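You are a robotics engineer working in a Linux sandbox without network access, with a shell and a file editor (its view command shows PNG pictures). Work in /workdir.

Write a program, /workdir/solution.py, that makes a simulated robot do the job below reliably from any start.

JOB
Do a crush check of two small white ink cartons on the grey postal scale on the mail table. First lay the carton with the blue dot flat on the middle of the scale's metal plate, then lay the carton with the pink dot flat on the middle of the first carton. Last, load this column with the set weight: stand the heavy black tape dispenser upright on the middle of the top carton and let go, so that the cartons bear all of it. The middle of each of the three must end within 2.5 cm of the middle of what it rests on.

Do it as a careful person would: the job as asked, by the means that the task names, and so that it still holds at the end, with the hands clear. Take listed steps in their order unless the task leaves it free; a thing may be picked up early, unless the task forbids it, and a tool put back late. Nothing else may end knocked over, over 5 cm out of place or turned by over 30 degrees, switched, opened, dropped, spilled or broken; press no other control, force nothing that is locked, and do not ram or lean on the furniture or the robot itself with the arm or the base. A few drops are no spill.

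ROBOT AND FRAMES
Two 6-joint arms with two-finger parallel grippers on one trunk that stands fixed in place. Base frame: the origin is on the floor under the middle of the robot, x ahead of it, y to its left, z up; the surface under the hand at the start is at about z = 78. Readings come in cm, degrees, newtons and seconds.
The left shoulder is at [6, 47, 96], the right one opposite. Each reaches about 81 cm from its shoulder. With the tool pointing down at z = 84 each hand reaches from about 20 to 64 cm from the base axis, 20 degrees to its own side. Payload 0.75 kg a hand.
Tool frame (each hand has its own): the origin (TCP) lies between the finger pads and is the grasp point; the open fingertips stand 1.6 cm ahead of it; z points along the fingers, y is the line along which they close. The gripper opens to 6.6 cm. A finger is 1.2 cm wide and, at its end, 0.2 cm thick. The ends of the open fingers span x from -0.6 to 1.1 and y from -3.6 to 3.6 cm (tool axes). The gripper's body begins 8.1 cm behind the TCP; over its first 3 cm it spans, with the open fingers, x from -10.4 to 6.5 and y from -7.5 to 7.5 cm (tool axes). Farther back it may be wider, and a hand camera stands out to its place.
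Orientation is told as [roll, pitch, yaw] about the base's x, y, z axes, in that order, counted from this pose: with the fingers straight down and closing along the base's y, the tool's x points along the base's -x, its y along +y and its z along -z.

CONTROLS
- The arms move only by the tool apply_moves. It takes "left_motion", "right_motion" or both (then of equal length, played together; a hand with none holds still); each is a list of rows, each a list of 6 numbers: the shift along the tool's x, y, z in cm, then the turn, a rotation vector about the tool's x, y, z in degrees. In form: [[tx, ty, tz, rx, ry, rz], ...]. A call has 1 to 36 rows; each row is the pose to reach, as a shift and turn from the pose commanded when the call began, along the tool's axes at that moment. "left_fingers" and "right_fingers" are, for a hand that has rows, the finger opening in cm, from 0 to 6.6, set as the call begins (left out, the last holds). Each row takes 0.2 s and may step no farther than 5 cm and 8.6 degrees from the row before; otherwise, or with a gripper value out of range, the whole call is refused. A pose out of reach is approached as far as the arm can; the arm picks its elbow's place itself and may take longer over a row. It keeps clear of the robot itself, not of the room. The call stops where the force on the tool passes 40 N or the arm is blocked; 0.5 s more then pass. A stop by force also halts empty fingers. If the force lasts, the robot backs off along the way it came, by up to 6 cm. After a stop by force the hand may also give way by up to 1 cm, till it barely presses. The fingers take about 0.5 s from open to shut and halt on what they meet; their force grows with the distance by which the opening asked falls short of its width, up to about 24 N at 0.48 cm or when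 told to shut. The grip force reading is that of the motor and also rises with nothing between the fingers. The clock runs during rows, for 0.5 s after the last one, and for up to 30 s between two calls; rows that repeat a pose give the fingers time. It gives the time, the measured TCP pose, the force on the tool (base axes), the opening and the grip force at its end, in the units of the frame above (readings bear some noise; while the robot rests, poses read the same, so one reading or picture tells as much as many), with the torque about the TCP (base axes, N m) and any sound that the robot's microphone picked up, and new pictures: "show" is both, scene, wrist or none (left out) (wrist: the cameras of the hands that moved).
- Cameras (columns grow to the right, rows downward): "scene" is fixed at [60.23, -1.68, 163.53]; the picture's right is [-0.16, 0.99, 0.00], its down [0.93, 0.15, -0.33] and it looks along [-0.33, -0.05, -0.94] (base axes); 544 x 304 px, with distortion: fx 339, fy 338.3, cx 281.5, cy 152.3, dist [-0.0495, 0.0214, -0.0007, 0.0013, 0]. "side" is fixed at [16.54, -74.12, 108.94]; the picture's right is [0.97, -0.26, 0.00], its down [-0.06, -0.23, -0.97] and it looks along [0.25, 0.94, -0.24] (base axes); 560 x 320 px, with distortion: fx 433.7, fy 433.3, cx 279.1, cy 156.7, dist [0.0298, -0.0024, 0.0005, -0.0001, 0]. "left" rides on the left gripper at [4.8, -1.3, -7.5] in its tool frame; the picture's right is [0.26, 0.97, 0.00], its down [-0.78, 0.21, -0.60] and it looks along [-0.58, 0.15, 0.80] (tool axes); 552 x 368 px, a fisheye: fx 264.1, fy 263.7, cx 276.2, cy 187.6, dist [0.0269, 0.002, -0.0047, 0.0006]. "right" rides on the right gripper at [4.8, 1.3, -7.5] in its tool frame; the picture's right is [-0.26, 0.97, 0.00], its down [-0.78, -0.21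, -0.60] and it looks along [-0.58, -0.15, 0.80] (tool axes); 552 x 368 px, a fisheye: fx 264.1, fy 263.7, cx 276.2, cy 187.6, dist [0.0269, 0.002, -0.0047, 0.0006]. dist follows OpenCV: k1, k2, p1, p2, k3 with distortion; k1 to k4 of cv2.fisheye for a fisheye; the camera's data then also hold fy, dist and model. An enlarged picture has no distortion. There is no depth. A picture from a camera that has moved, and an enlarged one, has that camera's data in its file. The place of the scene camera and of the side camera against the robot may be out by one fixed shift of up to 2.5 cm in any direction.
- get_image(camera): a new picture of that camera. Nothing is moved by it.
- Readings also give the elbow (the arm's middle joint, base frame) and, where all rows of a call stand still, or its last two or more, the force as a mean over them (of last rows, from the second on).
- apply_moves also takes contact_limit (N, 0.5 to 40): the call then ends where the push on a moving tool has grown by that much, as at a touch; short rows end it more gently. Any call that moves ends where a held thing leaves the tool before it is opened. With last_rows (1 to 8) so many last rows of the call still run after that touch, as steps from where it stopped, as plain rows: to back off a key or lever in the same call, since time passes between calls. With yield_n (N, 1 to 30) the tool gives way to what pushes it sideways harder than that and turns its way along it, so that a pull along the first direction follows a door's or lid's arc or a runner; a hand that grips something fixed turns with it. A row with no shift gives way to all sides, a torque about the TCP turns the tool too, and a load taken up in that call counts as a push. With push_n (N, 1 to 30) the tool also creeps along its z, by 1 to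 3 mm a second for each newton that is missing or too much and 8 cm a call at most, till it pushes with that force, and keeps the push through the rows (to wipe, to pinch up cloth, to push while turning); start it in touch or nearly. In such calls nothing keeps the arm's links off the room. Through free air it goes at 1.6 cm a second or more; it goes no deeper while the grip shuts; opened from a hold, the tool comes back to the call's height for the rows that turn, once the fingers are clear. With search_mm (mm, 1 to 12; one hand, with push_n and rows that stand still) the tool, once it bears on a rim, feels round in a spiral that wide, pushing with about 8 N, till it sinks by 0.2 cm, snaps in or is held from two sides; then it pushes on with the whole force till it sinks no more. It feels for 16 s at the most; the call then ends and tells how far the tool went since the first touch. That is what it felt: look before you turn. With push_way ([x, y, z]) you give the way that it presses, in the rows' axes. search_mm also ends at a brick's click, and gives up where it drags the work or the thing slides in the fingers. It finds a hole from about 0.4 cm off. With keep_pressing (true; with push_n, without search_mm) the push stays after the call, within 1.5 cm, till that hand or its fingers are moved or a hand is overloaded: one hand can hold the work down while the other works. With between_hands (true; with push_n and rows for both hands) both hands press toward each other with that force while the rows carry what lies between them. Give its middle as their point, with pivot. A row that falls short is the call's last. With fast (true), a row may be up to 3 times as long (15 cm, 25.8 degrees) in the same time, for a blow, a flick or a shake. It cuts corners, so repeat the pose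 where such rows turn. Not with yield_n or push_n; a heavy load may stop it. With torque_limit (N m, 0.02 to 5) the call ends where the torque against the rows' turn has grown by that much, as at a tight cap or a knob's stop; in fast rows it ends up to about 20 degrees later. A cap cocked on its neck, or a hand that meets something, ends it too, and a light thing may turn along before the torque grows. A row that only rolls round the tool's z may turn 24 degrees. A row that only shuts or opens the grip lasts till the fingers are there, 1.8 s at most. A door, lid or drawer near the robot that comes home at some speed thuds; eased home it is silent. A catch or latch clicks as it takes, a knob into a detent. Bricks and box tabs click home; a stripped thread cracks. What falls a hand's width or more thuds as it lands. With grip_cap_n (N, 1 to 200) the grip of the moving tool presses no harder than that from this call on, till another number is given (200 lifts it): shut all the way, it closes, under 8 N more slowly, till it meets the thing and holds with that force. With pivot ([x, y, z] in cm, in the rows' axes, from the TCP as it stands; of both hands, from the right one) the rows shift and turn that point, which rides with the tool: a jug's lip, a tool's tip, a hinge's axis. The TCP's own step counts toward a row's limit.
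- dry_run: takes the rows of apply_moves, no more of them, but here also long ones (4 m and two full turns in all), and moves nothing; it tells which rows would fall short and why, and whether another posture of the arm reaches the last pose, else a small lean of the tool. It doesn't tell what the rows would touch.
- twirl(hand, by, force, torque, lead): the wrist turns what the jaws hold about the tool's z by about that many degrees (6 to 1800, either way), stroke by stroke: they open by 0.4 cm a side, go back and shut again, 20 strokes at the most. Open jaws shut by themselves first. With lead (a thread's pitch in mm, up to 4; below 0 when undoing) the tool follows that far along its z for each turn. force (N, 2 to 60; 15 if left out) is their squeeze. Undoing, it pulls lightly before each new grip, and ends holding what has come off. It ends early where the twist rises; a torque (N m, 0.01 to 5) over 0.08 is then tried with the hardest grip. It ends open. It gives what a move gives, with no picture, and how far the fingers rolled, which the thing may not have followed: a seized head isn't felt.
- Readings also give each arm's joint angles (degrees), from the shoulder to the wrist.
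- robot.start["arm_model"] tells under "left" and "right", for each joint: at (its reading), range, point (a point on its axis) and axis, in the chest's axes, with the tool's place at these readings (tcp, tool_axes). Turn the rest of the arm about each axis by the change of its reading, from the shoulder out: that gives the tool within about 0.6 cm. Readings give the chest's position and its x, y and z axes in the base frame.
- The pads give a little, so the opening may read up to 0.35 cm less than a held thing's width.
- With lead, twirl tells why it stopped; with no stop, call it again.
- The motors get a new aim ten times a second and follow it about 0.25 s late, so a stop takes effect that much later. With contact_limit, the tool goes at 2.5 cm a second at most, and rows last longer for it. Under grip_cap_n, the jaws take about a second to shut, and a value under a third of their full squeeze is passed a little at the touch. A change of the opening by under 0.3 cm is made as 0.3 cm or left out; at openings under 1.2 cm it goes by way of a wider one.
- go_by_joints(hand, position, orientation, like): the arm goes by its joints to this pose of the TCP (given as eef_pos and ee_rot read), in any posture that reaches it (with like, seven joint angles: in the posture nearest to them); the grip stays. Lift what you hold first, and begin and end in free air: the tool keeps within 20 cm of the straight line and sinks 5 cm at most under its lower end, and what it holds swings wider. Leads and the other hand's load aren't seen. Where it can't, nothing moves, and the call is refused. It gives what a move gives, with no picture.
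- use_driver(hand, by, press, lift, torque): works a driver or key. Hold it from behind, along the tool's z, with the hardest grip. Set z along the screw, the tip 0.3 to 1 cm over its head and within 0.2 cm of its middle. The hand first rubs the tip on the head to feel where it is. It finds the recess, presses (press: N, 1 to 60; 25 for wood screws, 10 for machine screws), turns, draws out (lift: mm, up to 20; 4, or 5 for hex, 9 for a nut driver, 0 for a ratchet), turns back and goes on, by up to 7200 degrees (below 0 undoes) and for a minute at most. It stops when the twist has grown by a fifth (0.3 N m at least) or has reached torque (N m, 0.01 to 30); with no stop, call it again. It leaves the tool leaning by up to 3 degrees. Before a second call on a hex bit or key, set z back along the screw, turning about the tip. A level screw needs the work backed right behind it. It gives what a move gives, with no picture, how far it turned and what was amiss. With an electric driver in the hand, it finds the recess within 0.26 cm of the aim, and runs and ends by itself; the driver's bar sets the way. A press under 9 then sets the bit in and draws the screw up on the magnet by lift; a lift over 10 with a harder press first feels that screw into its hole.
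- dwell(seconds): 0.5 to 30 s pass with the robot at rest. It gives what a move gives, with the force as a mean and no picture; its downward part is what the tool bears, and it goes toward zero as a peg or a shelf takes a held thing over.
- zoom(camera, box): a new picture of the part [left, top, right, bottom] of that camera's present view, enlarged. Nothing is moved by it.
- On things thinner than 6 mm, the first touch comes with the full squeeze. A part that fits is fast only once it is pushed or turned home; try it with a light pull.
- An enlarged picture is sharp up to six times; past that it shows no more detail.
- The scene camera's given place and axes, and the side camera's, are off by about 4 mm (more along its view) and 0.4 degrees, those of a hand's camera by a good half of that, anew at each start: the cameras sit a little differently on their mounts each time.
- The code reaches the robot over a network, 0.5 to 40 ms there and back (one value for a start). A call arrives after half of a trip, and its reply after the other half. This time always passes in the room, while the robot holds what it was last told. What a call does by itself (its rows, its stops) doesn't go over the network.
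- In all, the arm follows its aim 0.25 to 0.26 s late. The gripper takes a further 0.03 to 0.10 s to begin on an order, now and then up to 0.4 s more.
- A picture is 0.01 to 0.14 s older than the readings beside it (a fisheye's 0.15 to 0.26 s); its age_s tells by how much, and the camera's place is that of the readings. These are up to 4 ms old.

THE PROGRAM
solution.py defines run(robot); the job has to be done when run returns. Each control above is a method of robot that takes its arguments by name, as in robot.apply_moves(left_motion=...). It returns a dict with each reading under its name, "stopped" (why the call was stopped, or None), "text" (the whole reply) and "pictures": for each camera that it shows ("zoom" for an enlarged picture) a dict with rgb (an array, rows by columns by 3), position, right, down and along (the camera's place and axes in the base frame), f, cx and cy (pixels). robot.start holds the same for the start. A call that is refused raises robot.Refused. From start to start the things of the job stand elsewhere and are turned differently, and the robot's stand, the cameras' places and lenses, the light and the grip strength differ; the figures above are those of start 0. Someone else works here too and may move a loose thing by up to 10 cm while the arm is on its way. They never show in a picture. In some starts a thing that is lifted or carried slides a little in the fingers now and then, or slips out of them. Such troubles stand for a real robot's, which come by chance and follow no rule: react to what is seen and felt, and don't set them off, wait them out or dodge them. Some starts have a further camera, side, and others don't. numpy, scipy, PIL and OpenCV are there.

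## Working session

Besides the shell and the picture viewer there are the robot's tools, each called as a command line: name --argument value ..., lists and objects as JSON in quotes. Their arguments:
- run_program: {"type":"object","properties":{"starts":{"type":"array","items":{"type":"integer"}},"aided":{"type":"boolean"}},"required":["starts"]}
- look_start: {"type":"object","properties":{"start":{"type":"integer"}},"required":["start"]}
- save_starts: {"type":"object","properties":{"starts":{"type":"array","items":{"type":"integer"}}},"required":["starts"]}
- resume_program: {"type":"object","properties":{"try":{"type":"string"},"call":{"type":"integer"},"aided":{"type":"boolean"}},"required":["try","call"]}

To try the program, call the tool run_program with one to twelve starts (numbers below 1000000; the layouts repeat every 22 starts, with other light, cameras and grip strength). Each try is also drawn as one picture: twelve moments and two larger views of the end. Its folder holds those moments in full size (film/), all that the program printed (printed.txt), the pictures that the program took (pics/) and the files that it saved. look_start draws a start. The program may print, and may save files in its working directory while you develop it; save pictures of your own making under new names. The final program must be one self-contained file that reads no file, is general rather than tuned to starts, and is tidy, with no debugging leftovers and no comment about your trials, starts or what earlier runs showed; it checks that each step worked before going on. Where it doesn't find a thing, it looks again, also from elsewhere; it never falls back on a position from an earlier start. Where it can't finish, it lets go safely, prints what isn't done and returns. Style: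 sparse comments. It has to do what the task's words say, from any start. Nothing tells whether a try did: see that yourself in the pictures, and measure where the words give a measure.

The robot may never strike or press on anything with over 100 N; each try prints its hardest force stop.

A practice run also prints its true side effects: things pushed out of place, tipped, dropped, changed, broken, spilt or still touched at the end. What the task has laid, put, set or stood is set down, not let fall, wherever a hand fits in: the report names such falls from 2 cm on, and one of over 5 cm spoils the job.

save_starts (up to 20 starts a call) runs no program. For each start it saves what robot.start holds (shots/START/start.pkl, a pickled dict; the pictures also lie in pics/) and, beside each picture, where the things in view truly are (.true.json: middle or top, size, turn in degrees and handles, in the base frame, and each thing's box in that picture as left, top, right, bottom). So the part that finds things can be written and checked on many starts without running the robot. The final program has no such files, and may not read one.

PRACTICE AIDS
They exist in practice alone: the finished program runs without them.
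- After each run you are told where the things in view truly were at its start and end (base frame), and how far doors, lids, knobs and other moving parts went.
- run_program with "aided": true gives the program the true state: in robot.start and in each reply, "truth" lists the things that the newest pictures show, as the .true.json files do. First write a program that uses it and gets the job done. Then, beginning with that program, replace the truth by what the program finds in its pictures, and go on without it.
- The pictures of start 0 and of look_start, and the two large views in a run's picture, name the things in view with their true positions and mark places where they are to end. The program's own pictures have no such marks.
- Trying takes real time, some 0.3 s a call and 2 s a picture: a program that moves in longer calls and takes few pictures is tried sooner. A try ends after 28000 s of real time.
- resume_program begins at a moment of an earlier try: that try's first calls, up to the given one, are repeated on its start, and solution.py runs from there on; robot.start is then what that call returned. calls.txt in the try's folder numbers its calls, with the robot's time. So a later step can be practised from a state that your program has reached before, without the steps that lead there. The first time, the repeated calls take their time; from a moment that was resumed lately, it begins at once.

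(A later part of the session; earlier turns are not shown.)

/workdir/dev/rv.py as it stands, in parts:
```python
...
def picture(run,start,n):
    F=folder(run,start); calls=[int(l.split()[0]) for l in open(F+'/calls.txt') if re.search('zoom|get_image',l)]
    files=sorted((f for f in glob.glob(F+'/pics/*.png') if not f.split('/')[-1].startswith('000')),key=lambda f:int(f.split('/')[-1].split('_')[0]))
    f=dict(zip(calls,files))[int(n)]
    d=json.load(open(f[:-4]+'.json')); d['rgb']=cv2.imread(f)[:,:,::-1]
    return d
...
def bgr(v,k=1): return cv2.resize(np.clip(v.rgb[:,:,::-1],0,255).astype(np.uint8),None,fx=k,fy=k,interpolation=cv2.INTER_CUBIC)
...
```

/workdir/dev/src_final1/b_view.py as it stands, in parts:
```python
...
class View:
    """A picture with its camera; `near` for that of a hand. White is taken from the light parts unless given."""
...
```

View /workdir/runs/043_start206/film.png

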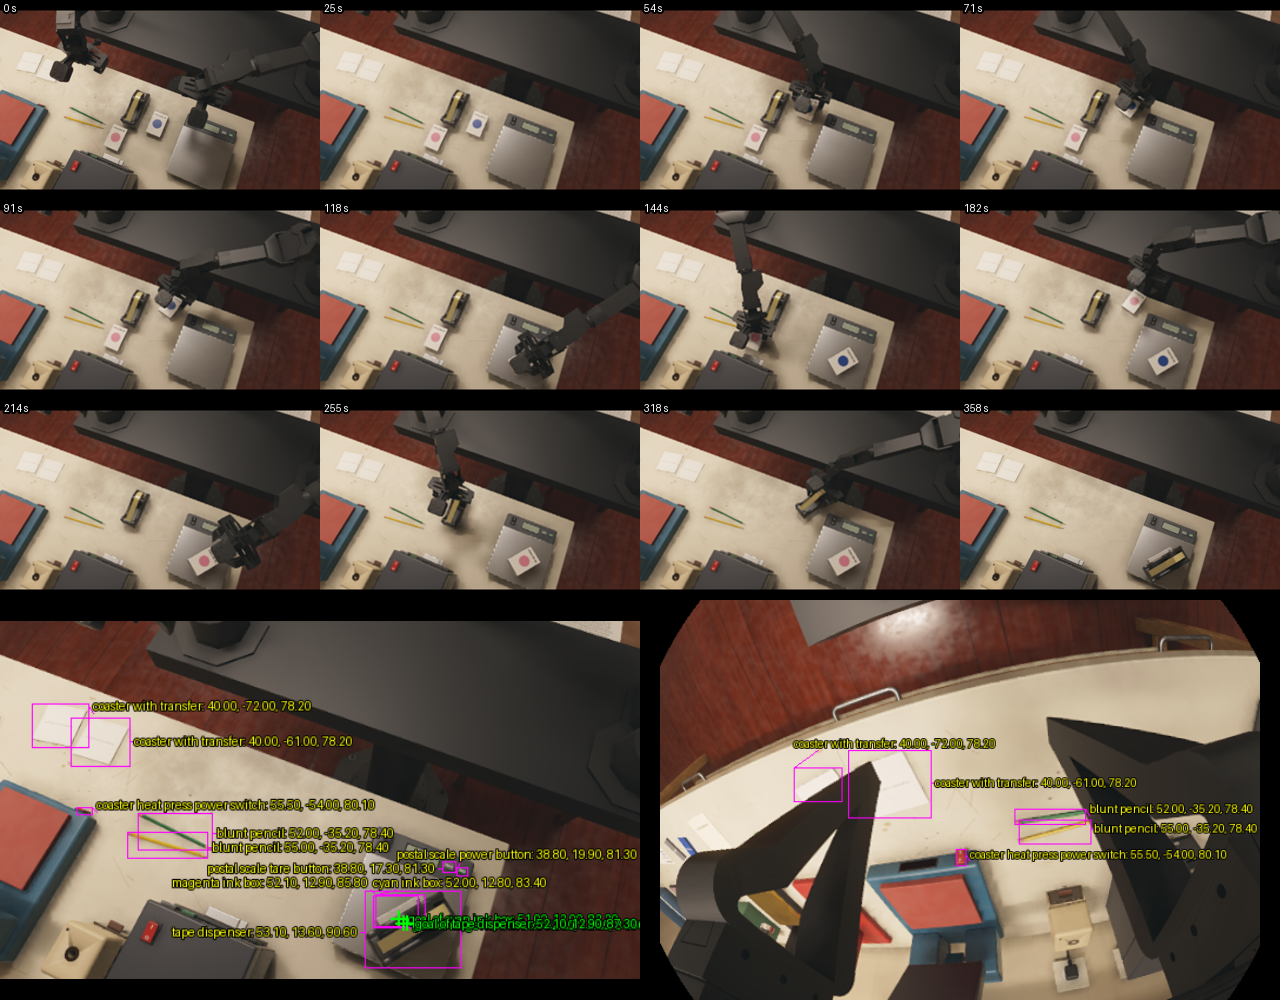

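run_program --starts '[211,212,213,214,215,216,217,218,219,220,221]'

```text
start 211: the program ran to its end; ended at 242 s after 132 calls; force stops 0; side effects: none; picture: runs/044_start211/film.png
truly, at the start (base frame, cm): cyan ink box middle [37.9, 5.2, 79.2], turned 90.0 degrees; postal scale pan top [51.0, 22.0, 82.4], turned -90.0 degrees; magenta ink box middle [56.5, 6.0, 79.2], turned 90.0 degrees; tape dispenser middle [46.5, -6.7, 81.6], turned -180.0 degrees; postal scale power button middle [38.8, 29.8, 81.3], slid to -0.0 (shut 0.0, open 0.2); postal scale tare button middle [38.8, 27.2, 81.3], slid to -0.0 (shut 0.0, open 0.2); scale pan middle [51.0, 22.0, 82.1], slid to 0.05 (shut -0.1, open 0.7); postal scale middle [48.0, 22.0, 79.5], turned -90.0 degrees; postal scale unit switch middle [38.8, 15.0, 81.5], turned to -7.0 degrees (shut -7.0, open 7.0); label printer power switch middle [71.6, 30.8, 87.0], turned to -7.0 degrees (shut -7.0, open 7.0); scale lead middle [70.4, 34.4, 82.7]; label printer print button middle [71.6, 23.0, 86.8], slid to -0.0 (shut 0.0, open 0.2); scale lead plug middle [75.0, 31.6, 87.8], turned -90.0 degrees; disc duplicator copy button middle [64.7, -9.0, 95.5], slid to -0.0 (shut 0.0, open 0.2); disc duplicator check button middle [64.7, -12.3, 95.5], slid to -0.0 (shut 0.0, open 0.2); label printer middle [78.0, 26.0, 82.2], turned -90.0 degrees
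truly, at the end (base frame, cm): cyan ink box middle [51.4, 22.0, 83.4], turned 61.0 degrees; postal scale pan top [51.0, 22.0, 82.2], turned -90.0 degrees; magenta ink box middle [51.6, 22.0, 85.8], turned 62.0 degrees; tape dispenser middle [51.6, 22.0, 90.6], turned -29.0 degrees; postal scale power button middle [38.8, 29.8, 81.3], slid to -0.0 (shut 0.0, open 0.2); coaster with transfer middle [40.0, -51.0, 78.2], turned -85.0 degrees; postal scale tare button middle [38.8, 27.2, 81.3], slid to -0.0 (shut 0.0, open 0.2); coaster with transfer middle [40.0, -62.0, 78.2], turned -80.0 degrees; coaster heat press power switch middle [55.5, -44.0, 80.1], turned to -7.0 degrees (shut -7.0, open 7.0); postal scale unit switch middle [38.8, 15.0, 81.5], turned to -7.0 degrees (shut -7.0, open 7.0); postal scale middle [48.0, 22.0, 79.5], turned -90.0 degrees; scale pan middle [51.0, 22.0, 81.9], slid to 0.22 (shut -0.1, open 0.7); blunt pencil middle [52.0, -25.2, 78.4], turned -93.0 degrees
truly, parts that move: postal scale power button slides from 0 (shut) to 2 (open) mm: -0 at the start, -0 to -0 on the way, -0 at the end; postal scale tare button slides from 0 (shut) to 2 (open) mm: -0 at the start, -0 to -0 on the way, -0 at the end; scale pan slides from -1 (shut) to 7 (open) mm: 0.5 at the start, 0.5 to 5.6 on the way, 2.2 at the end; postal scale unit switch turns from -7 (shut) to 7 (open) degrees: -7 at the start, -7 to -7 on the way, -7 at the end; label printer power switch turns from -7 (shut) to 7 (open) degrees: -7 at the start, -7 to -7 on the way, -7 at the end; label printer print button slides from 0 (shut) to 2 (open) mm: -0 at the start, -0 to -0 on the way, -0 at the end; disc duplicator copy button slides from 0 (shut) to 2 (open) mm: -0 at the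 start, -0 to -0 on the way, -0 at the end; disc duplicator check button slides from 0 (shut) to 2 (open) mm: -0 at the start, -0 to -0 on the way, -0 at the end
stack: blue carton, left hand
pull: pink carton, left hand
stack: pink carton, left hand
relay: tape dispenser, right hand
stack: tape dispenser, left hand
done

start 212: the program ran to its end; ended at 372 s after 195 calls; force stops 0; side effects: none; picture: runs/044_start212/film.png
truly, at the start (base frame, cm): cyan ink box middle [42.3, -4.8, 79.2], turned 90.0 degrees; postal scale pan top [51.0, 17.0, 82.4], turned -90.0 degrees; magenta ink box middle [58.9, 1.4, 79.2], turned 90.0 degrees; tape dispenser middle [43.3, -13.5, 81.6], turned -180.0 degrees; postal scale unit switch middle [38.8, 10.0, 81.5], turned to -7.0 degrees (shut -7.0, open 7.0); postal scale tare button middle [38.8, 22.2, 81.3], slid to -0.0 (shut 0.0, open 0.2); postal scale power button middle [38.8, 24.8, 81.3], slid to -0.0 (shut 0.0, open 0.2); scale pan middle [51.0, 17.0, 82.1], slid to 0.05 (shut -0.1, open 0.7); postal scale middle [48.0, 17.0, 79.5], turned -90.0 degrees; disc duplicator copy button middle [64.7, -14.0, 95.5], slid to -0.0 (shut 0.0, open 0.2); disc duplicator check button middle [64.7, -17.3, 95.5], slid to -0.0 (shut 0.0, open 0.2); blunt pencil middle [52.0, -30.2, 78.4], turned -93.0 degrees; blunt pencil middle [55.0, -30.2, 78.4], turned -84.0 degrees; disc duplicator power switch middle [69.0, -17.0, 98.5], turned to -7.0 degrees (shut -7.0, open 7.0); mail table far left drawer middle [48.3, -2.3, 65.6], slid to 0.0 (shut 0.0, open 35.2); duplicator master tray middle [70.7, -11.0, 87.3], slid to 0.0 (shut 0.0, open 14.5)
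truly, at the end (base frame, cm): cyan ink box middle [51.4, 17.0, 83.4], turned 57.0 degrees; postal scale pan top [51.0, 17.0, 82.2], turned -90.0 degrees; magenta ink box middle [51.6, 16.9, 85.8], turned 59.0 degrees; tape dispenser middle [52.0, 17.4, 90.6], turned 145.0 degrees; coaster with transfer middle [40.0, -56.0, 78.2], turned -85.0 degrees; postal scale power button middle [38.8, 24.8, 81.3], slid to -0.0 (shut 0.0, open 0.2); postal scale tare button middle [38.8, 22.2, 81.3], slid to -0.0 (shut 0.0, open 0.2); coaster with transfer middle [40.0, -67.0, 78.2], turned -80.0 degrees; coaster heat press power switch middle [55.5, -49.0, 80.1], turned to -7.0 degrees (shut -7.0, open 7.0); blunt pencil middle [52.0, -30.2, 78.4], turned -93.0 degrees; blunt pencil middle [55.0, -30.2, 78.4], turned -84.0 degrees; postal scale middle [48.0, 17.0, 79.5], turned -90.0 degrees; postal scale unit switch middle [38.8, 10.0, 81.5], turned to -7.0 degrees (shut -7.0, open 7.0); scale pan middle [51.0, 17.0, 81.9], slid to 0.22 (shut -0.1, open 0.7)
truly, parts that move: postal scale unit switch turns from -7 (shut) to 7 (open) degrees: -7 at the start, -7 to -7 on the way, -7 at the end; postal scale tare button slides from 0 (shut) to 2 (open) mm: -0 at the start, -0 to -0 on the way, -0 at the end; postal scale power button slides from 0 (shut) to 2 (open) mm: -0 at the start, -0 to -0 on the way, -0 at the end; scale pan slides from -1 (shut) to 7 (open) mm: 0.5 at the start, 0.5 to 2.5 on the way, 2.2 at the end; disc duplicator copy button slides from 0 (shut) to 2 (open) mm: -0 at the start, -0 to -0 on the way, -0 at the end; disc duplicator check button slides from 0 (shut) to 2 (open) mm: -0 at the start, -0 to -0 on the way, -0 at the end; disc duplicator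 power switch turns from -7 (shut) to 7 (open) degrees: -7 at the start, -7 to -7 on the way, -7 at the end; mail table far left drawer slides from 0 (shut) to 352 (open) mm: 0 at the start, 0 to 0 on the way, 0 at the end
relay: blue carton, right hand
stack: blue carton, left hand
no way to take the pink carton
pull: pink carton, right hand
relay: pink carton, right hand
stack: pink carton, left hand
relay: tape dispenser, right hand
stack: tape dispenser, left hand
done

start 213: the program ran to its end; ended at 301 s after 163 calls; force stops 0; side effects: none; picture: runs/044_start213/film.png
truly, at the start (base frame, cm): cyan ink box middle [33.9, -16.1, 79.2], turned 90.0 degrees; postal scale pan top [51.0, 12.0, 82.4], turned -90.0 degrees; magenta ink box middle [50.5, -9.3, 79.2], turned 90.0 degrees; tape dispenser middle [41.6, -23.8, 81.6], turned -180.0 degrees; postal scale unit switch middle [38.8, 5.0, 81.5], turned to -7.0 degrees (shut -7.0, open 7.0); postal scale tare button middle [38.8, 17.2, 81.3], slid to -0.0 (shut 0.0, open 0.2); disc duplicator check button middle [64.7, -22.3, 95.5], slid to -0.0 (shut 0.0, open 0.2); postal scale power button middle [38.8, 19.8, 81.3], slid to -0.0 (shut 0.0, open 0.2); disc duplicator copy button middle [64.7, -19.0, 95.5], slid to -0.0 (shut 0.0, open 0.2); blunt pencil middle [52.0, -35.2, 78.4], turned -93.0 degrees; scale pan middle [51.0, 12.0, 82.1], slid to 0.05 (shut -0.1, open 0.7); blunt pencil middle [55.0, -35.2, 78.4], turned -84.0 degrees; postal scale middle [48.0, 12.0, 79.5], turned -90.0 degrees; disc duplicator power switch middle [69.0, -22.0, 98.5], turned to -7.0 degrees (shut -7.0, open 7.0); duplicator master tray middle [70.7, -16.0, 87.3], slid to 0.0 (shut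 0.0, open 14.5); coaster with transfer middle [40.0, -61.0, 78.2], turned -85.0 degrees
truly, at the end (base frame, cm): cyan ink box middle [50.8, 11.5, 83.4], turned 54.0 degrees; postal scale pan top [51.0, 12.0, 82.2], turned -90.0 degrees; magenta ink box middle [50.6, 11.3, 85.8], turned 55.0 degrees; tape dispenser middle [50.3, 10.9, 90.6], turned 144.0 degrees; coaster with transfer middle [40.0, -61.0, 78.2], turned -85.0 degrees; postal scale power button middle [38.8, 19.8, 81.3], slid to -0.0 (shut 0.0, open 0.2); postal scale tare button middle [38.8, 17.2, 81.3], slid to -0.0 (shut 0.0, open 0.2); blunt pencil middle [52.0, -35.2, 78.4], turned -93.0 degrees; coaster heat press power switch middle [55.5, -54.0, 80.1], turned to -7.0 degrees (shut -7.0, open 7.0); coaster with transfer middle [40.0, -72.0, 78.2], turned -80.0 degrees; blunt pencil middle [55.0, -35.2, 78.4], turned -84.0 degrees
truly, parts that move: postal scale unit switch turns from -7 (shut) to 7 (open) degrees: -7 at the start, -7 to -7 on the way, -7 at the end; postal scale tare button slides from 0 (shut) to 2 (open) mm: -0 at the start, -0 to -0 on the way, -0 at the end; disc duplicator check button slides from 0 (shut) to 2 (open) mm: -0 at the start, -0 to -0 on the way, -0 at the end; postal scale power button slides from 0 (shut) to 2 (open) mm: -0 at the start, -0 to -0 on the way, -0 at the end; disc duplicator copy button slides from 0 (shut) to 2 (open) mm: -0 at the start, -0 to -0 on the way, -0 at the end; scale pan slides from -1 (shut) to 7 (open) mm: 0.5 at the start, 0.5 to 2.8 on the way, 2.3 at the end; disc duplicator power switch turns from -7 (shut) to 7 (open) degrees: -7 at the start, -7 to -7 on the way, -7 at the end; duplicator master tray slides from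 0 (shut) to 145 (open) mm: 0 at the start, 0 to 0 on the way, 0 at the end
relay: blue carton, right hand
stack: blue carton, left hand
relay: pink carton, right hand
stack: pink carton, left hand
relay: tape dispenser, right hand
stack: tape dispenser, left hand
done

start 214: the program ran to its end; ended at 367 s after 196 calls; force stops 0; side effects: none; picture: runs/044_start214/film.png
truly, at the start (base frame, cm): cyan ink box middle [34.9, -13.5, 79.2], turned 90.0 degrees; postal scale pan top [51.0, 12.0, 82.4], turned -90.0 degrees; magenta ink box middle [56.9, -19.3, 79.2], turned 90.0 degrees; tape dispenser middle [41.1, -33.2, 81.6], turned -180.0 degrees; postal scale unit switch middle [38.8, 5.0, 81.5], turned to -7.0 degrees (shut -7.0, open 7.0); postal scale tare button middle [38.8, 17.2, 81.3], slid to -0.0 (shut 0.0, open 0.2); postal scale power button middle [38.8, 19.8, 81.3], slid to -0.0 (shut 0.0, open 0.2); scale pan middle [51.0, 12.0, 82.1], slid to 0.05 (shut -0.1, open 0.7); postal scale middle [48.0, 12.0, 79.5], turned -90.0 degrees; blunt pencil middle [52.0, -35.2, 78.4], turned -93.0 degrees; blunt pencil middle [55.0, -35.2, 78.4], turned -84.0 degrees; disc duplicator check button middle [64.7, -22.3, 95.5], slid to -0.0 (shut 0.0, open 0.2); disc duplicator copy button middle [64.7, -19.0, 95.5], slid to -0.0 (shut 0.0, open 0.2); mail table far left drawer middle [48.3, -7.3, 65.6], slid to 0.0 (shut 0.0, open 35.2); coaster with transfer middle [40.0, -61.0, 78.2], turned -85.0 degrees; disc duplicator power switch middle [69.0, -22.0, 98.5], turned to -7.0 degrees (shut -7.0, open 7.0)
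truly, at the end (base frame, cm): cyan ink box middle [51.5, 12.0, 83.4], turned 53.0 degrees; postal scale pan top [51.0, 12.0, 82.2], turned -90.0 degrees; magenta ink box middle [51.6, 12.0, 85.8], turned 53.0 degrees; tape dispenser middle [51.6, 12.2, 90.6], turned 143.0 degrees; coaster with transfer middle [40.0, -61.0, 78.2], turned -85.0 degrees; postal scale power button middle [38.8, 19.8, 81.3], slid to -0.0 (shut 0.0, open 0.2); postal scale tare button middle [38.8, 17.2, 81.3], slid to -0.0 (shut 0.0, open 0.2); blunt pencil middle [52.0, -35.2, 78.4], turned -93.0 degrees; coaster heat press power switch middle [55.5, -54.0, 80.1], turned to -7.0 degrees (shut -7.0, open 7.0); coaster with transfer middle [40.0, -72.0, 78.2], turned -80.0 degrees; blunt pencil middle [55.0, -35.2, 78.4], turned -84.0 degrees
truly, parts that move: postal scale unit switch turns from -7 (shut) to 7 (open) degrees: -7 at the start, -7 to -7 on the way, -7 at the end; postal scale tare button slides from 0 (shut) to 2 (open) mm: -0 at the start, -0 to -0 on the way, -0 at the end; postal scale power button slides from 0 (shut) to 2 (open) mm: -0 at the start, -0 to -0 on the way, -0 at the end; scale pan slides from -1 (shut) to 7 (open) mm: 0.5 at the start, 0.5 to 3.1 on the way, 2.3 at the end; disc duplicator check button slides from 0 (shut) to 2 (open) mm: -0 at the start, -0 to -0 on the way, -0 at the end; disc duplicator copy button slides from 0 (shut) to 2 (open) mm: -0 at the start, -0 to -0 on the way, -0 at the end; mail table far left drawer slides from 0 (shut) to 352 (open) mm: 0 at the start, 0 to 0 on the way, 0 at the end; disc duplicator power switch turns from -7 (shut) to 7 (open) degrees: -7 at the start, -7 to -7 on the way, -7 at the end
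relay: blue carton, right hand
the blue carton has shifted
relay: blue carton, right hand
stack: blue carton, left hand
relay: pink carton, right hand
stack: pink carton, left hand
relay: tape dispenser, right hand
stack: tape dispenser, left hand
the left arm was stopped
stack: tape dispenser, left hand
done

start 215: the program ran to its end; ended at 293 s after 164 calls; force stops 0; side effects: none; picture: runs/044_start215/film.png
truly, at the start (base frame, cm): cyan ink box middle [43.8, -8.9, 79.2], turned 90.0 degrees; postal scale pan top [51.0, 12.0, 82.4], turned -90.0 degrees; magenta ink box middle [58.3, -17.4, 79.2], turned 90.0 degrees; tape dispenser middle [36.9, -30.4, 81.6], turned -180.0 degrees; postal scale unit switch middle [38.8, 5.0, 81.5], turned to -7.0 degrees (shut -7.0, open 7.0); postal scale tare button middle [38.8, 17.2, 81.3], slid to -0.0 (shut 0.0, open 0.2); postal scale power button middle [38.8, 19.8, 81.3], slid to -0.0 (shut 0.0, open 0.2); postal scale middle [48.0, 12.0, 79.5], turned -90.0 degrees; scale pan middle [51.0, 12.0, 82.1], slid to 0.05 (shut -0.1, open 0.7); blunt pencil middle [52.0, -35.2, 78.4], turned -93.0 degrees; disc duplicator check button middle [64.7, -22.3, 95.5], slid to -0.0 (shut 0.0, open 0.2); disc duplicator copy button middle [64.7, -19.0, 95.5], slid to -0.0 (shut 0.0, open 0.2); blunt pencil middle [55.0, -35.2, 78.4], turned -84.0 degrees; disc duplicator power switch middle [69.0, -22.0, 98.5], turned to -7.0 degrees (shut -7.0, open 7.0); mail table far left drawer middle [48.3, -7.3, 65.6], slid to 0.0 (shut 0.0, open 35.2); duplicator master tray middle [70.7, -16.0, 87.3], slid to 0.0 (shut 0.0, open 14.5)
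truly, at the end (base frame, cm): cyan ink box middle [50.8, 11.0, 83.4], turned 54.0 degrees; postal scale pan top [51.0, 12.0, 82.2], turned -90.0 degrees; magenta ink box middle [50.8, 11.0, 85.8], turned 53.0 degrees; tape dispenser middle [50.6, 10.7, 90.6], turned 143.0 degrees; coaster with transfer middle [40.0, -61.0, 78.2], turned -85.0 degrees; postal scale power button middle [38.8, 19.8, 81.3], slid to -0.0 (shut 0.0, open 0.2); blunt pencil middle [52.0, -35.2, 78.4], turned -93.0 degrees; postal scale tare button middle [38.8, 17.2, 81.3], slid to -0.0 (shut 0.0, open 0.2); coaster heat press power switch middle [55.5, -54.0, 80.1], turned to -7.0 degrees (shut -7.0, open 7.0); coaster with transfer middle [40.0, -72.0, 78.2], turned -80.0 degrees; blunt pencil middle [55.0, -35.2, 78.4], turned -84.0 degrees
truly, parts that move: postal scale unit switch turns from -7 (shut) to 7 (open) degrees: -7 at the start, -7 to -7 on the way, -7 at the end; postal scale tare button slides from 0 (shut) to 2 (open) mm: -0 at the start, -0 to -0 on the way, -0 at the end; postal scale power button slides from 0 (shut) to 2 (open) mm: -0 at the start, -0 to -0 on the way, -0 at the end; scale pan slides from -1 (shut) to 7 (open) mm: 0.5 at the start, 0.5 to 3.2 on the way, 2.3 at the end; disc duplicator check button slides from 0 (shut) to 2 (open) mm: -0 at the start, -0 to -0 on the way, -0 at the end; disc duplicator copy button slides from 0 (shut) to 2 (open) mm: -0 at the start, -0 to -0 on the way, -0 at the end; disc duplicator power switch turns from -7 (shut) to 7 (open) degrees: -7 at the start, -7 to -7 on the way, -7 at the end; mail table far left drawer slides from 0 (shut) to 352 (open) mm: 0 at the start, 0 to 0 on the way, 0 at the end
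relay: blue carton, right hand
stack: blue carton, left hand
relay: pink carton, right hand
stack: pink carton, left hand
relay: tape dispenser, right hand
stack: tape dispenser, left hand
done

start 216: the program ran to its end; ended at 357 s after 187 calls; force stops 0; side effects: none; picture: runs/044_start216/film.png
truly, at the start (base frame, cm): cyan ink box middle [36.7, -2.7, 79.2], turned 90.0 degrees; postal scale pan top [51.0, 17.0, 82.4], turned -90.0 degrees; magenta ink box middle [57.3, -14.7, 79.2], turned 90.0 degrees; tape dispenser middle [35.8, -18.4, 81.6], turned -180.0 degrees; postal scale unit switch middle [38.8, 10.0, 81.5], turned to -7.0 degrees (shut -7.0, open 7.0); postal scale tare button middle [38.8, 22.2, 81.3], slid to -0.0 (shut 0.0, open 0.2); postal scale power button middle [38.8, 24.8, 81.3], slid to -0.0 (shut 0.0, open 0.2); scale pan middle [51.0, 17.0, 82.1], slid to 0.05 (shut -0.1, open 0.7); postal scale middle [48.0, 17.0, 79.5], turned -90.0 degrees; disc duplicator check button middle [64.7, -17.3, 95.5], slid to -0.0 (shut 0.0, open 0.2); disc duplicator copy button middle [64.7, -14.0, 95.5], slid to -0.0 (shut 0.0, open 0.2); blunt pencil middle [52.0, -30.2, 78.4], turned -93.0 degrees; blunt pencil middle [55.0, -30.2, 78.4], turned -84.0 degrees; disc duplicator power switch middle [69.0, -17.0, 98.5], turned to -7.0 degrees (shut -7.0, open 7.0); duplicator master tray middle [70.7, -11.0, 87.3], slid to 0.0 (shut 0.0, open 14.5); label printer print button middle [71.6, 18.0, 86.8], slid to -0.0 (shut 0.0, open 0.2)
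truly, at the end (base frame, cm): cyan ink box middle [50.9, 17.2, 83.4], turned 59.0 degrees; postal scale pan top [51.0, 17.0, 82.2], turned -90.0 degrees; magenta ink box middle [51.0, 16.9, 85.8], turned 59.0 degrees; tape dispenser middle [51.0, 16.7, 90.6], turned 151.0 degrees; coaster with transfer middle [40.0, -56.0, 78.2], turned -85.0 degrees; postal scale power button middle [38.8, 24.8, 81.3], slid to -0.0 (shut 0.0, open 0.2); postal scale tare button middle [38.8, 22.2, 81.3], slid to -0.0 (shut 0.0, open 0.2); coaster with transfer middle [40.0, -67.0, 78.2], turned -80.0 degrees; coaster heat press power switch middle [55.5, -49.0, 80.1], turned to -7.0 degrees (shut -7.0, open 7.0); blunt pencil middle [52.0, -30.2, 78.4], turned -93.0 degrees; blunt pencil middle [55.0, -30.2, 78.4], turned -84.0 degrees; postal scale middle [48.0, 17.0, 79.5], turned -90.0 degrees; postal scale unit switch middle [38.8, 10.0, 81.5], turned to -7.0 degrees (shut -7.0, open 7.0); scale pan middle [51.0, 17.0, 81.9], slid to 0.23 (shut -0.1, open 0.7)
truly, parts that move: postal scale unit switch turns from -7 (shut) to 7 (open) degrees: -7 at the start, -7 to -7 on the way, -7 at the end; postal scale tare button slides from 0 (shut) to 2 (open) mm: -0 at the start, -0 to -0 on the way, -0 at the end; postal scale power button slides from 0 (shut) to 2 (open) mm: -0 at the start, -0 to -0 on the way, -0 at the end; scale pan slides from -1 (shut) to 7 (open) mm: 0.5 at the start, 0.5 to 3.4 on the way, 2.3 at the end; disc duplicator check button slides from 0 (shut) to 2 (open) mm: -0 at the start, -0 to -0 on the way, -0 at the end; disc duplicator copy button slides from 0 (shut) to 2 (open) mm: -0 at the start, -0 to -0 on the way, -0 at the end; disc duplicator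 power switch turns from -7 (shut) to 7 (open) degrees: -7 at the start, -7 to -7 on the way, -7 at the end; duplicator master tray slides from 0 (shut) to 145 (open) mm: 0 at the start, 0 to 0 on the way, 0 at the end
stack: blue carton, left hand
the blue carton has shifted
pull: blue carton, left hand
the blue carton has shifted
relay: blue carton, right hand
stack: blue carton, left hand
relay: pink carton, right hand
stack: pink carton, left hand
relay: tape dispenser, right hand
stack: tape dispenser, left hand
done

start 217: the program ran to its end; ended at 319 s after 173 calls; force stops 0; side effects: none; picture: runs/044_start217/film.png
truly, at the start (base frame, cm): cyan ink box middle [32.8, -13.1, 79.2], turned 90.0 degrees; postal scale pan top [51.0, 12.0, 82.4], turned -90.0 degrees; magenta ink box middle [55.5, -6.2, 79.2], turned 90.0 degrees; tape dispenser middle [39.5, -32.5, 81.6], turned -180.0 degrees; postal scale unit switch middle [38.8, 5.0, 81.5], turned to -7.0 degrees (shut -7.0, open 7.0); postal scale tare button middle [38.8, 17.2, 81.3], slid to -0.0 (shut 0.0, open 0.2); postal scale power button middle [38.8, 19.8, 81.3], slid to -0.0 (shut 0.0, open 0.2); disc duplicator check button middle [64.7, -22.3, 95.5], slid to -0.0 (shut 0.0, open 0.2); disc duplicator copy button middle [64.7, -19.0, 95.5], slid to -0.0 (shut 0.0, open 0.2); scale pan middle [51.0, 12.0, 82.1], slid to 0.05 (shut -0.1, open 0.7); postal scale middle [48.0, 12.0, 79.5], turned -90.0 degrees; disc duplicator power switch middle [69.0, -22.0, 98.5], turned to -7.0 degrees (shut -7.0, open 7.0); blunt pencil middle [52.0, -35.2, 78.4], turned -93.0 degrees; blunt pencil middle [55.0, -35.2, 78.4], turned -84.0 degrees; duplicator master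 tray middle [70.7, -16.0, 87.3], slid to 0.0 (shut 0.0, open 14.5)
truly, at the end (base frame, cm): cyan ink box middle [51.5, 11.2, 83.4], turned 54.0 degrees; postal scale pan top [51.0, 12.0, 82.2], turned -90.0 degrees; magenta ink box middle [51.5, 11.3, 85.8], turned 54.0 degrees; tape dispenser middle [51.4, 10.9, 90.6], turned 143.0 degrees; coaster with transfer middle [40.0, -61.0, 78.2], turned -85.0 degrees; postal scale power button middle [38.8, 19.8, 81.3], slid to -0.0 (shut 0.0, open 0.2); postal scale tare button middle [38.8, 17.2, 81.3], slid to -0.0 (shut 0.0, open 0.2); blunt pencil middle [52.0, -35.2, 78.4], turned -93.0 degrees; coaster heat press power switch middle [55.5, -54.0, 80.1], turned to -7.0 degrees (shut -7.0, open 7.0); coaster with transfer middle [40.0, -72.0, 78.2], turned -80.0 degrees; blunt pencil middle [55.0, -35.2, 78.4], turned -84.0 degrees
truly, parts that move: postal scale unit switch turns from -7 (shut) to 7 (open) degrees: -7 at the start, -7 to -7 on the way, -7 at the end; postal scale tare button slides from 0 (shut) to 2 (open) mm: -0 at the start, -0 to -0 on the way, -0 at the end; postal scale power button slides from 0 (shut) to 2 (open) mm: -0 at the start, -0 to -0 on the way, -0 at the end; disc duplicator check button slides from 0 (shut) to 2 (open) mm: -0 at the start, -0 to -0 on the way, -0 at the end; disc duplicator copy button slides from 0 (shut) to 2 (open) mm: -0 at the start, -0 to -0 on the way, -0 at the end; scale pan slides from -1 (shut) to 7 (open) mm: 0.5 at the start, 0.5 to 3.8 on the way, 2.3 at the end; disc duplicator power switch turns from -7 (shut) to 7 (open) degrees: -7 at the start, -7 to -7 on the way, -7 at the end; duplicator master tray slides from 0 (shut) to 145 (open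) mm: 0 at the start, 0 to 0 on the way, 0 at the end
relay: blue carton, right hand
stack: blue carton, left hand
relay: pink carton, right hand
stack: pink carton, left hand
relay: tape dispenser, right hand
stack: tape dispenser, left hand
done

start 218: the program ran to its end; ended at 261 s after 138 calls; force stops 0; side effects: none; picture: runs/044_start218/film.png
truly, at the start (base frame, cm): cyan ink box middle [32.9, -7.8, 79.2], turned 90.0 degrees; postal scale pan top [51.0, 12.0, 82.4], turned -90.0 degrees; magenta ink box middle [47.8, -4.5, 79.2], turned 90.0 degrees; tape dispenser middle [37.9, -20.6, 81.6], turned -180.0 degrees; postal scale unit switch middle [38.8, 5.0, 81.5], turned to -7.0 degrees (shut -7.0, open 7.0); postal scale tare button middle [38.8, 17.2, 81.3], slid to -0.0 (shut 0.0, open 0.2); postal scale power button middle [38.8, 19.8, 81.3], slid to -0.0 (shut 0.0, open 0.2); scale pan middle [51.0, 12.0, 82.1], slid to 0.05 (shut -0.1, open 0.7); postal scale middle [48.0, 12.0, 79.5], turned -90.0 degrees; disc duplicator check button middle [64.7, -22.3, 95.5], slid to -0.0 (shut 0.0, open 0.2); disc duplicator copy button middle [64.7, -19.0, 95.5], slid to -0.0 (shut 0.0, open 0.2); blunt pencil middle [52.0, -35.2, 78.4], turned -93.0 degrees; disc duplicator power switch middle [69.0, -22.0, 98.5], turned to -7.0 degrees (shut -7.0, open 7.0); blunt pencil middle [55.0, -35.2, 78.4], turned -84.0 degrees; label printer print button middle [71.6, 13.0, 86.8], slid to -0.0 (shut 0.0, open 0.2); duplicator master tray middle [70.7, -16.0, 87.3], slid to 0.0 (shut 0.0, open 14.5)
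truly, at the end (base frame, cm): cyan ink box middle [51.2, 11.4, 83.4], turned 49.0 degrees; postal scale pan top [51.0, 12.0, 82.2], turned -90.0 degrees; magenta ink box middle [51.1, 11.6, 85.8], turned 47.0 degrees; tape dispenser middle [51.3, 11.8, 90.6], turned 136.0 degrees; coaster with transfer middle [40.0, -61.0, 78.2], turned -85.0 degrees; postal scale power button middle [38.8, 19.8, 81.3], slid to -0.0 (shut 0.0, open 0.2); postal scale tare button middle [38.8, 17.2, 81.3], slid to -0.0 (shut 0.0, open 0.2); blunt pencil middle [52.0, -35.2, 78.4], turned -93.0 degrees; coaster heat press power switch middle [55.5, -54.0, 80.1], turned to -7.0 degrees (shut -7.0, open 7.0); coaster with transfer middle [40.0, -72.0, 78.2], turned -80.0 degrees; blunt pencil middle [55.0, -35.2, 78.4], turned -84.0 degrees
truly, parts that move: postal scale unit switch turns from -7 (shut) to 7 (open) degrees: -7 at the start, -7 to -7 on the way, -7 at the end; postal scale tare button slides from 0 (shut) to 2 (open) mm: -0 at the start, -0 to -0 on the way, -0 at the end; postal scale power button slides from 0 (shut) to 2 (open) mm: -0 at the start, -0 to -0 on the way, -0 at the end; scale pan slides from -1 (shut) to 7 (open) mm: 0.5 at the start, 0.5 to 5.1 on the way, 2.3 at the end; disc duplicator check button slides from 0 (shut) to 2 (open) mm: -0 at the start, -0 to -0 on the way, -0 at the end; disc duplicator copy button slides from 0 (shut) to 2 (open) mm: -0 at the start, -0 to -0 on the way, -0 at the end; disc duplicator power switch turns from -7 (shut) to 7 (open) degrees: -7 at the start, -7 to -7 on the way, -7 at the end; label printer print button slides from 0 (shut) to 2 (open) mm: -0 at the start, -0 to -0 on the way, -0 at the end
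stack: blue carton, left hand
pull: pink carton, right hand
stack: pink carton, left hand
relay: tape dispenser, right hand
stack: tape dispenser, left hand
done

start 219: the program ran to its end; ended at 362 s after 177 calls; force stops 0; side effects: none; picture: runs/044_start219/film.png
truly, at the start (base frame, cm): cyan ink box middle [32.3, -2.7, 79.2], turned 90.0 degrees; postal scale pan top [51.0, 17.0, 82.4], turned -90.0 degrees; magenta ink box middle [55.2, 2.7, 79.2], turned 90.0 degrees; tape dispenser middle [43.9, -10.3, 81.6], turned -180.0 degrees; postal scale tare button middle [38.8, 22.2, 81.3], slid to -0.0 (shut 0.0, open 0.2); postal scale power button middle [38.8, 24.8, 81.3], slid to -0.0 (shut 0.0, open 0.2); scale pan middle [51.0, 17.0, 82.1], slid to 0.05 (shut -0.1, open 0.7); postal scale unit switch middle [38.8, 10.0, 81.5], turned to -7.0 degrees (shut -7.0, open 7.0); postal scale middle [48.0, 17.0, 79.5], turned -90.0 degrees; disc duplicator copy button middle [64.7, -14.0, 95.5], slid to -0.0 (shut 0.0, open 0.2); disc duplicator check button middle [64.7, -17.3, 95.5], slid to -0.0 (shut 0.0, open 0.2); blunt pencil middle [52.0, -30.2, 78.4], turned -93.0 degrees; blunt pencil middle [55.0, -30.2, 78.4], turned -84.0 degrees; label printer print button middle [71.6, 18.0, 86.8], slid to -0.0 (shut 0.0, open 0.2); label printer power switch middle [71.6, 25.8, 87.0], turned to -7.0 degrees (shut -7.0, open 7.0); disc duplicator power switch middle [69.0, -17.0, 98.5], turned to -7.0 degrees (shut -7.0, open 7.0)
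truly, at the end (base frame, cm): cyan ink box middle [51.2, 16.9, 83.4], turned 56.0 degrees; postal scale pan top [51.0, 17.0, 82.2], turned -90.0 degrees; magenta ink box middle [51.4, 17.0, 85.8], turned 55.0 degrees; tape dispenser middle [51.5, 17.3, 90.6], turned 147.0 degrees; coaster with transfer middle [40.0, -56.0, 78.2], turned -85.0 degrees; postal scale power button middle [38.8, 24.8, 81.3], slid to -0.0 (shut 0.0, open 0.2); postal scale tare button middle [38.8, 22.2, 81.3], slid to -0.0 (shut 0.0, open 0.2); coaster with transfer middle [40.0, -67.0, 78.2], turned -80.0 degrees; coaster heat press power switch middle [55.5, -49.0, 80.1], turned to -7.0 degrees (shut -7.0, open 7.0); blunt pencil middle [52.0, -30.2, 78.4], turned -93.0 degrees; blunt pencil middle [55.0, -30.2, 78.4], turned -84.0 degrees; postal scale middle [48.0, 17.0, 79.5], turned -90.0 degrees; postal scale unit switch middle [38.8, 10.0, 81.5], turned to -7.0 degrees (shut -7.0, open 7.0); scale pan middle [51.0, 17.0, 81.9], slid to 0.23 (shut -0.1, open 0.7)
truly, parts that move: postal scale tare button slides from 0 (shut) to 2 (open) mm: -0 at the start, -0 to -0 on the way, -0 at the end; postal scale power button slides from 0 (shut) to 2 (open) mm: -0 at the start, -0 to -0 on the way, -0 at the end; scale pan slides from -1 (shut) to 7 (open) mm: 0.5 at the start, 0.5 to 2.8 on the way, 2.3 at the end; postal scale unit switch turns from -7 (shut) to 7 (open) degrees: -7 at the start, -7 to -7 on the way, -7 at the end; disc duplicator copy button slides from 0 (shut) to 2 (open) mm: -0 at the start, -0 to -0 on the way, -0 at the end; disc duplicator check button slides from 0 (shut) to 2 (open) mm: -0 at the start, -0 to -0 on the way, -0 at the end; label printer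 print button slides from 0 (shut) to 2 (open) mm: -0 at the start, -0 to -0 on the way, -0 at the end; label printer power switch turns from -7 (shut) to 7 (open) degrees: -7 at the start, -7 to -7 on the way, -7 at the end
stack: blue carton, left hand
pull: pink carton, left hand
the pink carton has shifted
pull: pink carton, left hand
the pink carton has shifted
pull: pink carton, left hand
the pink carton has shifted
pull: pink carton, right hand
pull: pink carton, right hand
stack: pink carton, left hand
relay: tape dispenser, right hand
stack: tape dispenser, left hand
done

start 220: the program ran to its end; ended at 270 s after 142 calls; force stops 0; side effects: none; picture: runs/044_start220/film.png
truly, at the start (base frame, cm): cyan ink box middle [38.6, -12.2, 79.2], turned 90.0 degrees; postal scale pan top [51.0, 12.0, 82.4], turned -90.0 degrees; magenta ink box middle [36.0, -4.0, 79.2], turned 90.0 degrees; tape dispenser middle [39.5, -29.1, 81.6], turned -180.0 degrees; postal scale unit switch middle [38.8, 5.0, 81.5], turned to -7.0 degrees (shut -7.0, open 7.0); disc duplicator check button middle [64.7, -22.3, 95.5], slid to -0.0 (shut 0.0, open 0.2); postal scale tare button middle [38.8, 17.2, 81.3], slid to -0.0 (shut 0.0, open 0.2); disc duplicator copy button middle [64.7, -19.0, 95.5], slid to -0.0 (shut 0.0, open 0.2); postal scale power button middle [38.8, 19.8, 81.3], slid to -0.0 (shut 0.0, open 0.2); scale pan middle [51.0, 12.0, 82.1], slid to 0.05 (shut -0.1, open 0.7); postal scale middle [48.0, 12.0, 79.5], turned -90.0 degrees; blunt pencil middle [52.0, -35.2, 78.4], turned -93.0 degrees; disc duplicator power switch middle [69.0, -22.0, 98.5], turned to -7.0 degrees (shut -7.0, open 7.0); blunt pencil middle [55.0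, -35.2, 78.4], turned -84.0 degrees; duplicator master tray middle [70.7, -16.0, 87.3], slid to 0.0 (shut 0.0, open 14.5); duplicator copy tray middle [70.7, -16.0, 80.5], slid to 0.0 (shut 0.0, open 14.5)
truly, at the end (base frame, cm): cyan ink box middle [51.3, 11.7, 83.4], turned -127.0 degrees; postal scale pan top [51.0, 12.0, 82.2], turned -90.0 degrees; magenta ink box middle [51.3, 12.0, 85.8], turned 53.0 degrees; tape dispenser middle [51.5, 12.1, 90.6], turned 143.0 degrees; coaster with transfer middle [40.0, -61.0, 78.2], turned -85.0 degrees; postal scale power button middle [38.8, 19.8, 81.3], slid to -0.0 (shut 0.0, open 0.2); postal scale tare button middle [38.8, 17.2, 81.3], slid to -0.0 (shut 0.0, open 0.2); blunt pencil middle [52.0, -35.2, 78.4], turned -93.0 degrees; coaster heat press power switch middle [55.5, -54.0, 80.1], turned to -7.0 degrees (shut -7.0, open 7.0); coaster with transfer middle [40.0, -72.0, 78.2], turned -80.0 degrees; blunt pencil middle [55.0, -35.2, 78.4], turned -84.0 degrees
truly, parts that move: postal scale unit switch turns from -7 (shut) to 7 (open) degrees: -7 at the start, -7 to -7 on the way, -7 at the end; disc duplicator check button slides from 0 (shut) to 2 (open) mm: -0 at the start, -0 to -0 on the way, -0 at the end; postal scale tare button slides from 0 (shut) to 2 (open) mm: -0 at the start, -0 to -0 on the way, -0 at the end; disc duplicator copy button slides from 0 (shut) to 2 (open) mm: -0 at the start, -0 to -0 on the way, -0 at the end; postal scale power button slides from 0 (shut) to 2 (open) mm: -0 at the start, -0 to -0 on the way, -0 at the end; scale pan slides from -1 (shut) to 7 (open) mm: 0.5 at the start, 0.5 to 3.8 on the way, 2.3 at the end; disc duplicator power switch turns from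 -7 (shut) to 7 (open) degrees: -7 at the start, -7 to -7 on the way, -7 at the end; duplicator master tray slides from 0 (shut) to 145 (open) mm: 0 at the start, 0 to 0 on the way, 0 at the end
relay: blue carton, right hand
stack: blue carton, left hand
stack: pink carton, left hand
relay: tape dispenser, right hand
stack: tape dispenser, left hand
done

start 221: the program ran to its end; ended at 269 s after 145 calls; force stops 0; side effects: none; picture: runs/044_start221/film.png
truly, at the start (base frame, cm): cyan ink box middle [39.9, -10.4, 79.2], turned 90.0 degrees; postal scale pan top [51.0, 17.0, 82.4], turned -90.0 degrees; magenta ink box middle [47.9, 0.1, 79.2], turned 90.0 degrees; tape dispenser middle [37.1, -21.3, 81.6], turned -180.0 degrees; disc duplicator check button middle [64.7, -17.3, 95.5], slid to -0.0 (shut 0.0, open 0.2); blunt pencil middle [52.0, -30.2, 78.4], turned -93.0 degrees; disc duplicator copy button middle [64.7, -14.0, 95.5], slid to -0.0 (shut 0.0, open 0.2); blunt pencil middle [55.0, -30.2, 78.4], turned -84.0 degrees; disc duplicator power switch middle [69.0, -17.0, 98.5], turned to -7.0 degrees (shut -7.0, open 7.0); postal scale unit switch middle [38.8, 10.0, 81.5], turned to -7.0 degrees (shut -7.0, open 7.0); postal scale tare button middle [38.8, 22.2, 81.3], slid to -0.0 (shut 0.0, open 0.2); postal scale power button middle [38.8, 24.8, 81.3], slid to -0.0 (shut 0.0, open 0.2); duplicator master tray middle [70.7, -11.0, 87.3], slid to 0.0 (shut 0.0, open 14.5); scale pan middle [51.0, 17.0, 82.1], slid to 0.05 (shut -0.1, open 0.7); postal scale middle [48.0, 17.0, 79.5], turned -90.0 degrees; duplicator copy tray middle [70.7, -11.0, 80.5], slid to 0.0 (shut 0.0, open 14.5)
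truly, at the end (base frame, cm): cyan ink box middle [51.0, 16.2, 83.4], turned 57.0 degrees; postal scale pan top [51.0, 17.0, 82.2], turned -90.0 degrees; magenta ink box middle [50.9, 16.1, 85.8], turned 57.0 degrees; tape dispenser middle [50.8, 16.0, 90.6], turned 147.0 degrees; coaster with transfer middle [40.0, -56.0, 78.2], turned -85.0 degrees; postal scale power button middle [38.8, 24.8, 81.3], slid to -0.0 (shut 0.0, open 0.2); postal scale tare button middle [38.8, 22.2, 81.3], slid to -0.0 (shut 0.0, open 0.2); coaster with transfer middle [40.0, -67.0, 78.2], turned -80.0 degrees; coaster heat press power switch middle [55.5, -49.0, 80.1], turned to -7.0 degrees (shut -7.0, open 7.0); blunt pencil middle [52.0, -30.2, 78.4], turned -93.0 degrees; blunt pencil middle [55.0, -30.2, 78.4], turned -84.0 degrees; postal scale middle [48.0, 17.0, 79.5], turned -90.0 degrees; postal scale unit switch middle [38.8, 10.0, 81.5], turned to -7.0 degrees (shut -7.0, open 7.0); scale pan middle [51.0, 17.0, 81.9], slid to 0.23 (shut -0.1, open 0.7)
truly, parts that move: disc duplicator check button slides from 0 (shut) to 2 (open) mm: -0 at the start, -0 to -0 on the way, -0 at the end; disc duplicator copy button slides from 0 (shut) to 2 (open) mm: -0 at the start, -0 to -0 on the way, -0 at the end; disc duplicator power switch turns from -7 (shut) to 7 (open) degrees: -7 at the start, -7 to -7 on the way, -7 at the end; postal scale unit switch turns from -7 (shut) to 7 (open) degrees: -7 at the start, -7 to -7 on the way, -7 at the end; postal scale tare button slides from 0 (shut) to 2 (open) mm: -0 at the start, -0 to -0 on the way, -0 at the end; postal scale power button slides from 0 (shut) to 2 (open) mm: -0 at the start, -0 to -0 on the way, -0 at the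 end; duplicator master tray slides from 0 (shut) to 145 (open) mm: 0 at the start, 0 to 0 on the way, 0 at the end; scale pan slides from -1 (shut) to 7 (open) mm: 0.5 at the start, 0.5 to 3.9 on the way, 2.3 at the end
relay: blue carton, right hand
stack: blue carton, left hand
stack: pink carton, left hand
relay: tape dispenser, right hand
stack: tape dispenser, left hand
done
```

```bash
cd /workdir/runs; ls 044_start214 044_start214/film | tr '\n' ' '; echo; grep -n -iE "stop|left the|slip|thud" 044_start214/calls.txt | cut -c1-260; grep -c "" 044_start214/calls.txt; sed -n 150,175p 044_start214/calls.txt | cut -c1-200; grep -liE "thud|click" 04[34]_start*/calls.txt
```

```text
044_start214: calls.txt film film.png pics printed.txt solution.py  044_start214/film: 00_0s.png 01_29s.png 02_61s.png 03_79s.png 04_95s.png 05_116s.png 06_149s.png 07_178s.png 08_210s.png 09_254s.png 10_322s.png 11_367s.png 
196
150 286.3 s apply_moves
151 287.9 s apply_moves
152 289.6 s apply_moves
153 291.8 s apply_moves
154 293.3 s apply_moves
155 294.7 s apply_moves
156 294.7 s get_image
157 298.1 s apply_moves
158 300.9 s apply_moves
159 301.6 s go_by_joints
160 303.6 s apply_moves
161 307.8 s apply_moves
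162 307.8 s zoom
163 307.9 s zoom
164 307.9 s zoom
165 315.3 s apply_moves
166 315.3 s get_image
167 322.2 s apply_moves
168 322.3 s zoom
169 324.7 s apply_moves
170 326.3 s apply_moves
171 327.8 s apply_moves
172 329.2 s apply_moves
173 330.9 s apply_moves
174 332.4 s apply_moves
175 334.0 s apply_moves
```

View /workdir/runs/044_start214/film.png

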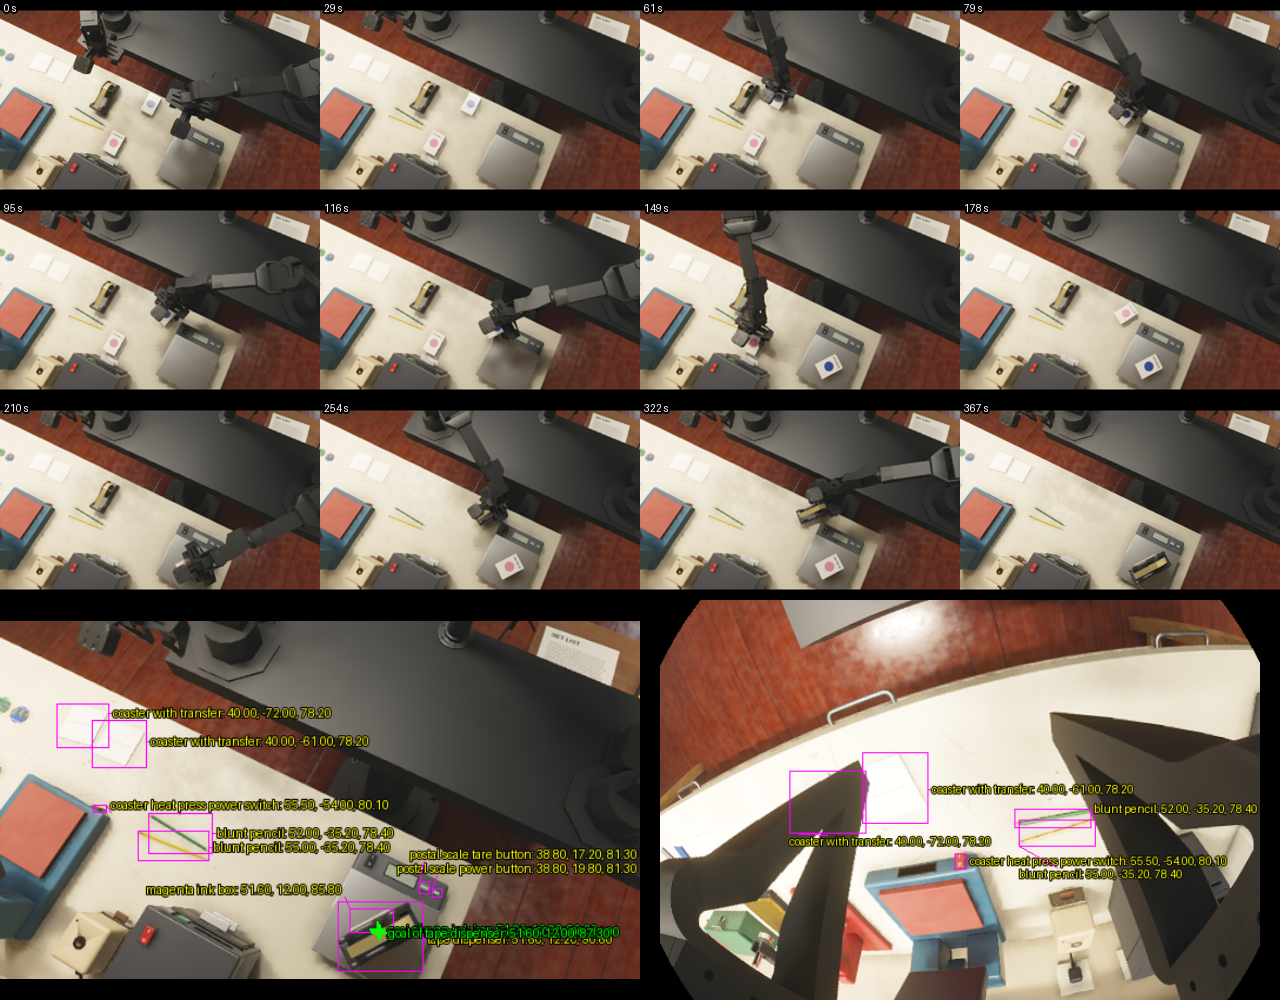

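```bash
cd /workdir; cp solution.py dev/core_final1.py; cat > solution.py <<'EOF'
def run(robot):
    s = robot.start
    print(s["stopped"], s["left_opening"], s["left_grip_force"], s["left_eef_pos"], s["left_ft_force"])
    print([l for l in s["text"].split("\n") if "sound" in l.lower() or "hear" in l.lower()])
EOF
cd dev; python3 - <<'EOF'
from rv import *
ims=[cv2.resize(bgr(View(picture(44,214,n))),(480,320)) for n in (156,163,166)]
cv2.imwrite('/tmp/m.png',np.hstack(ims))
EOF
```

```text
(no output)
```

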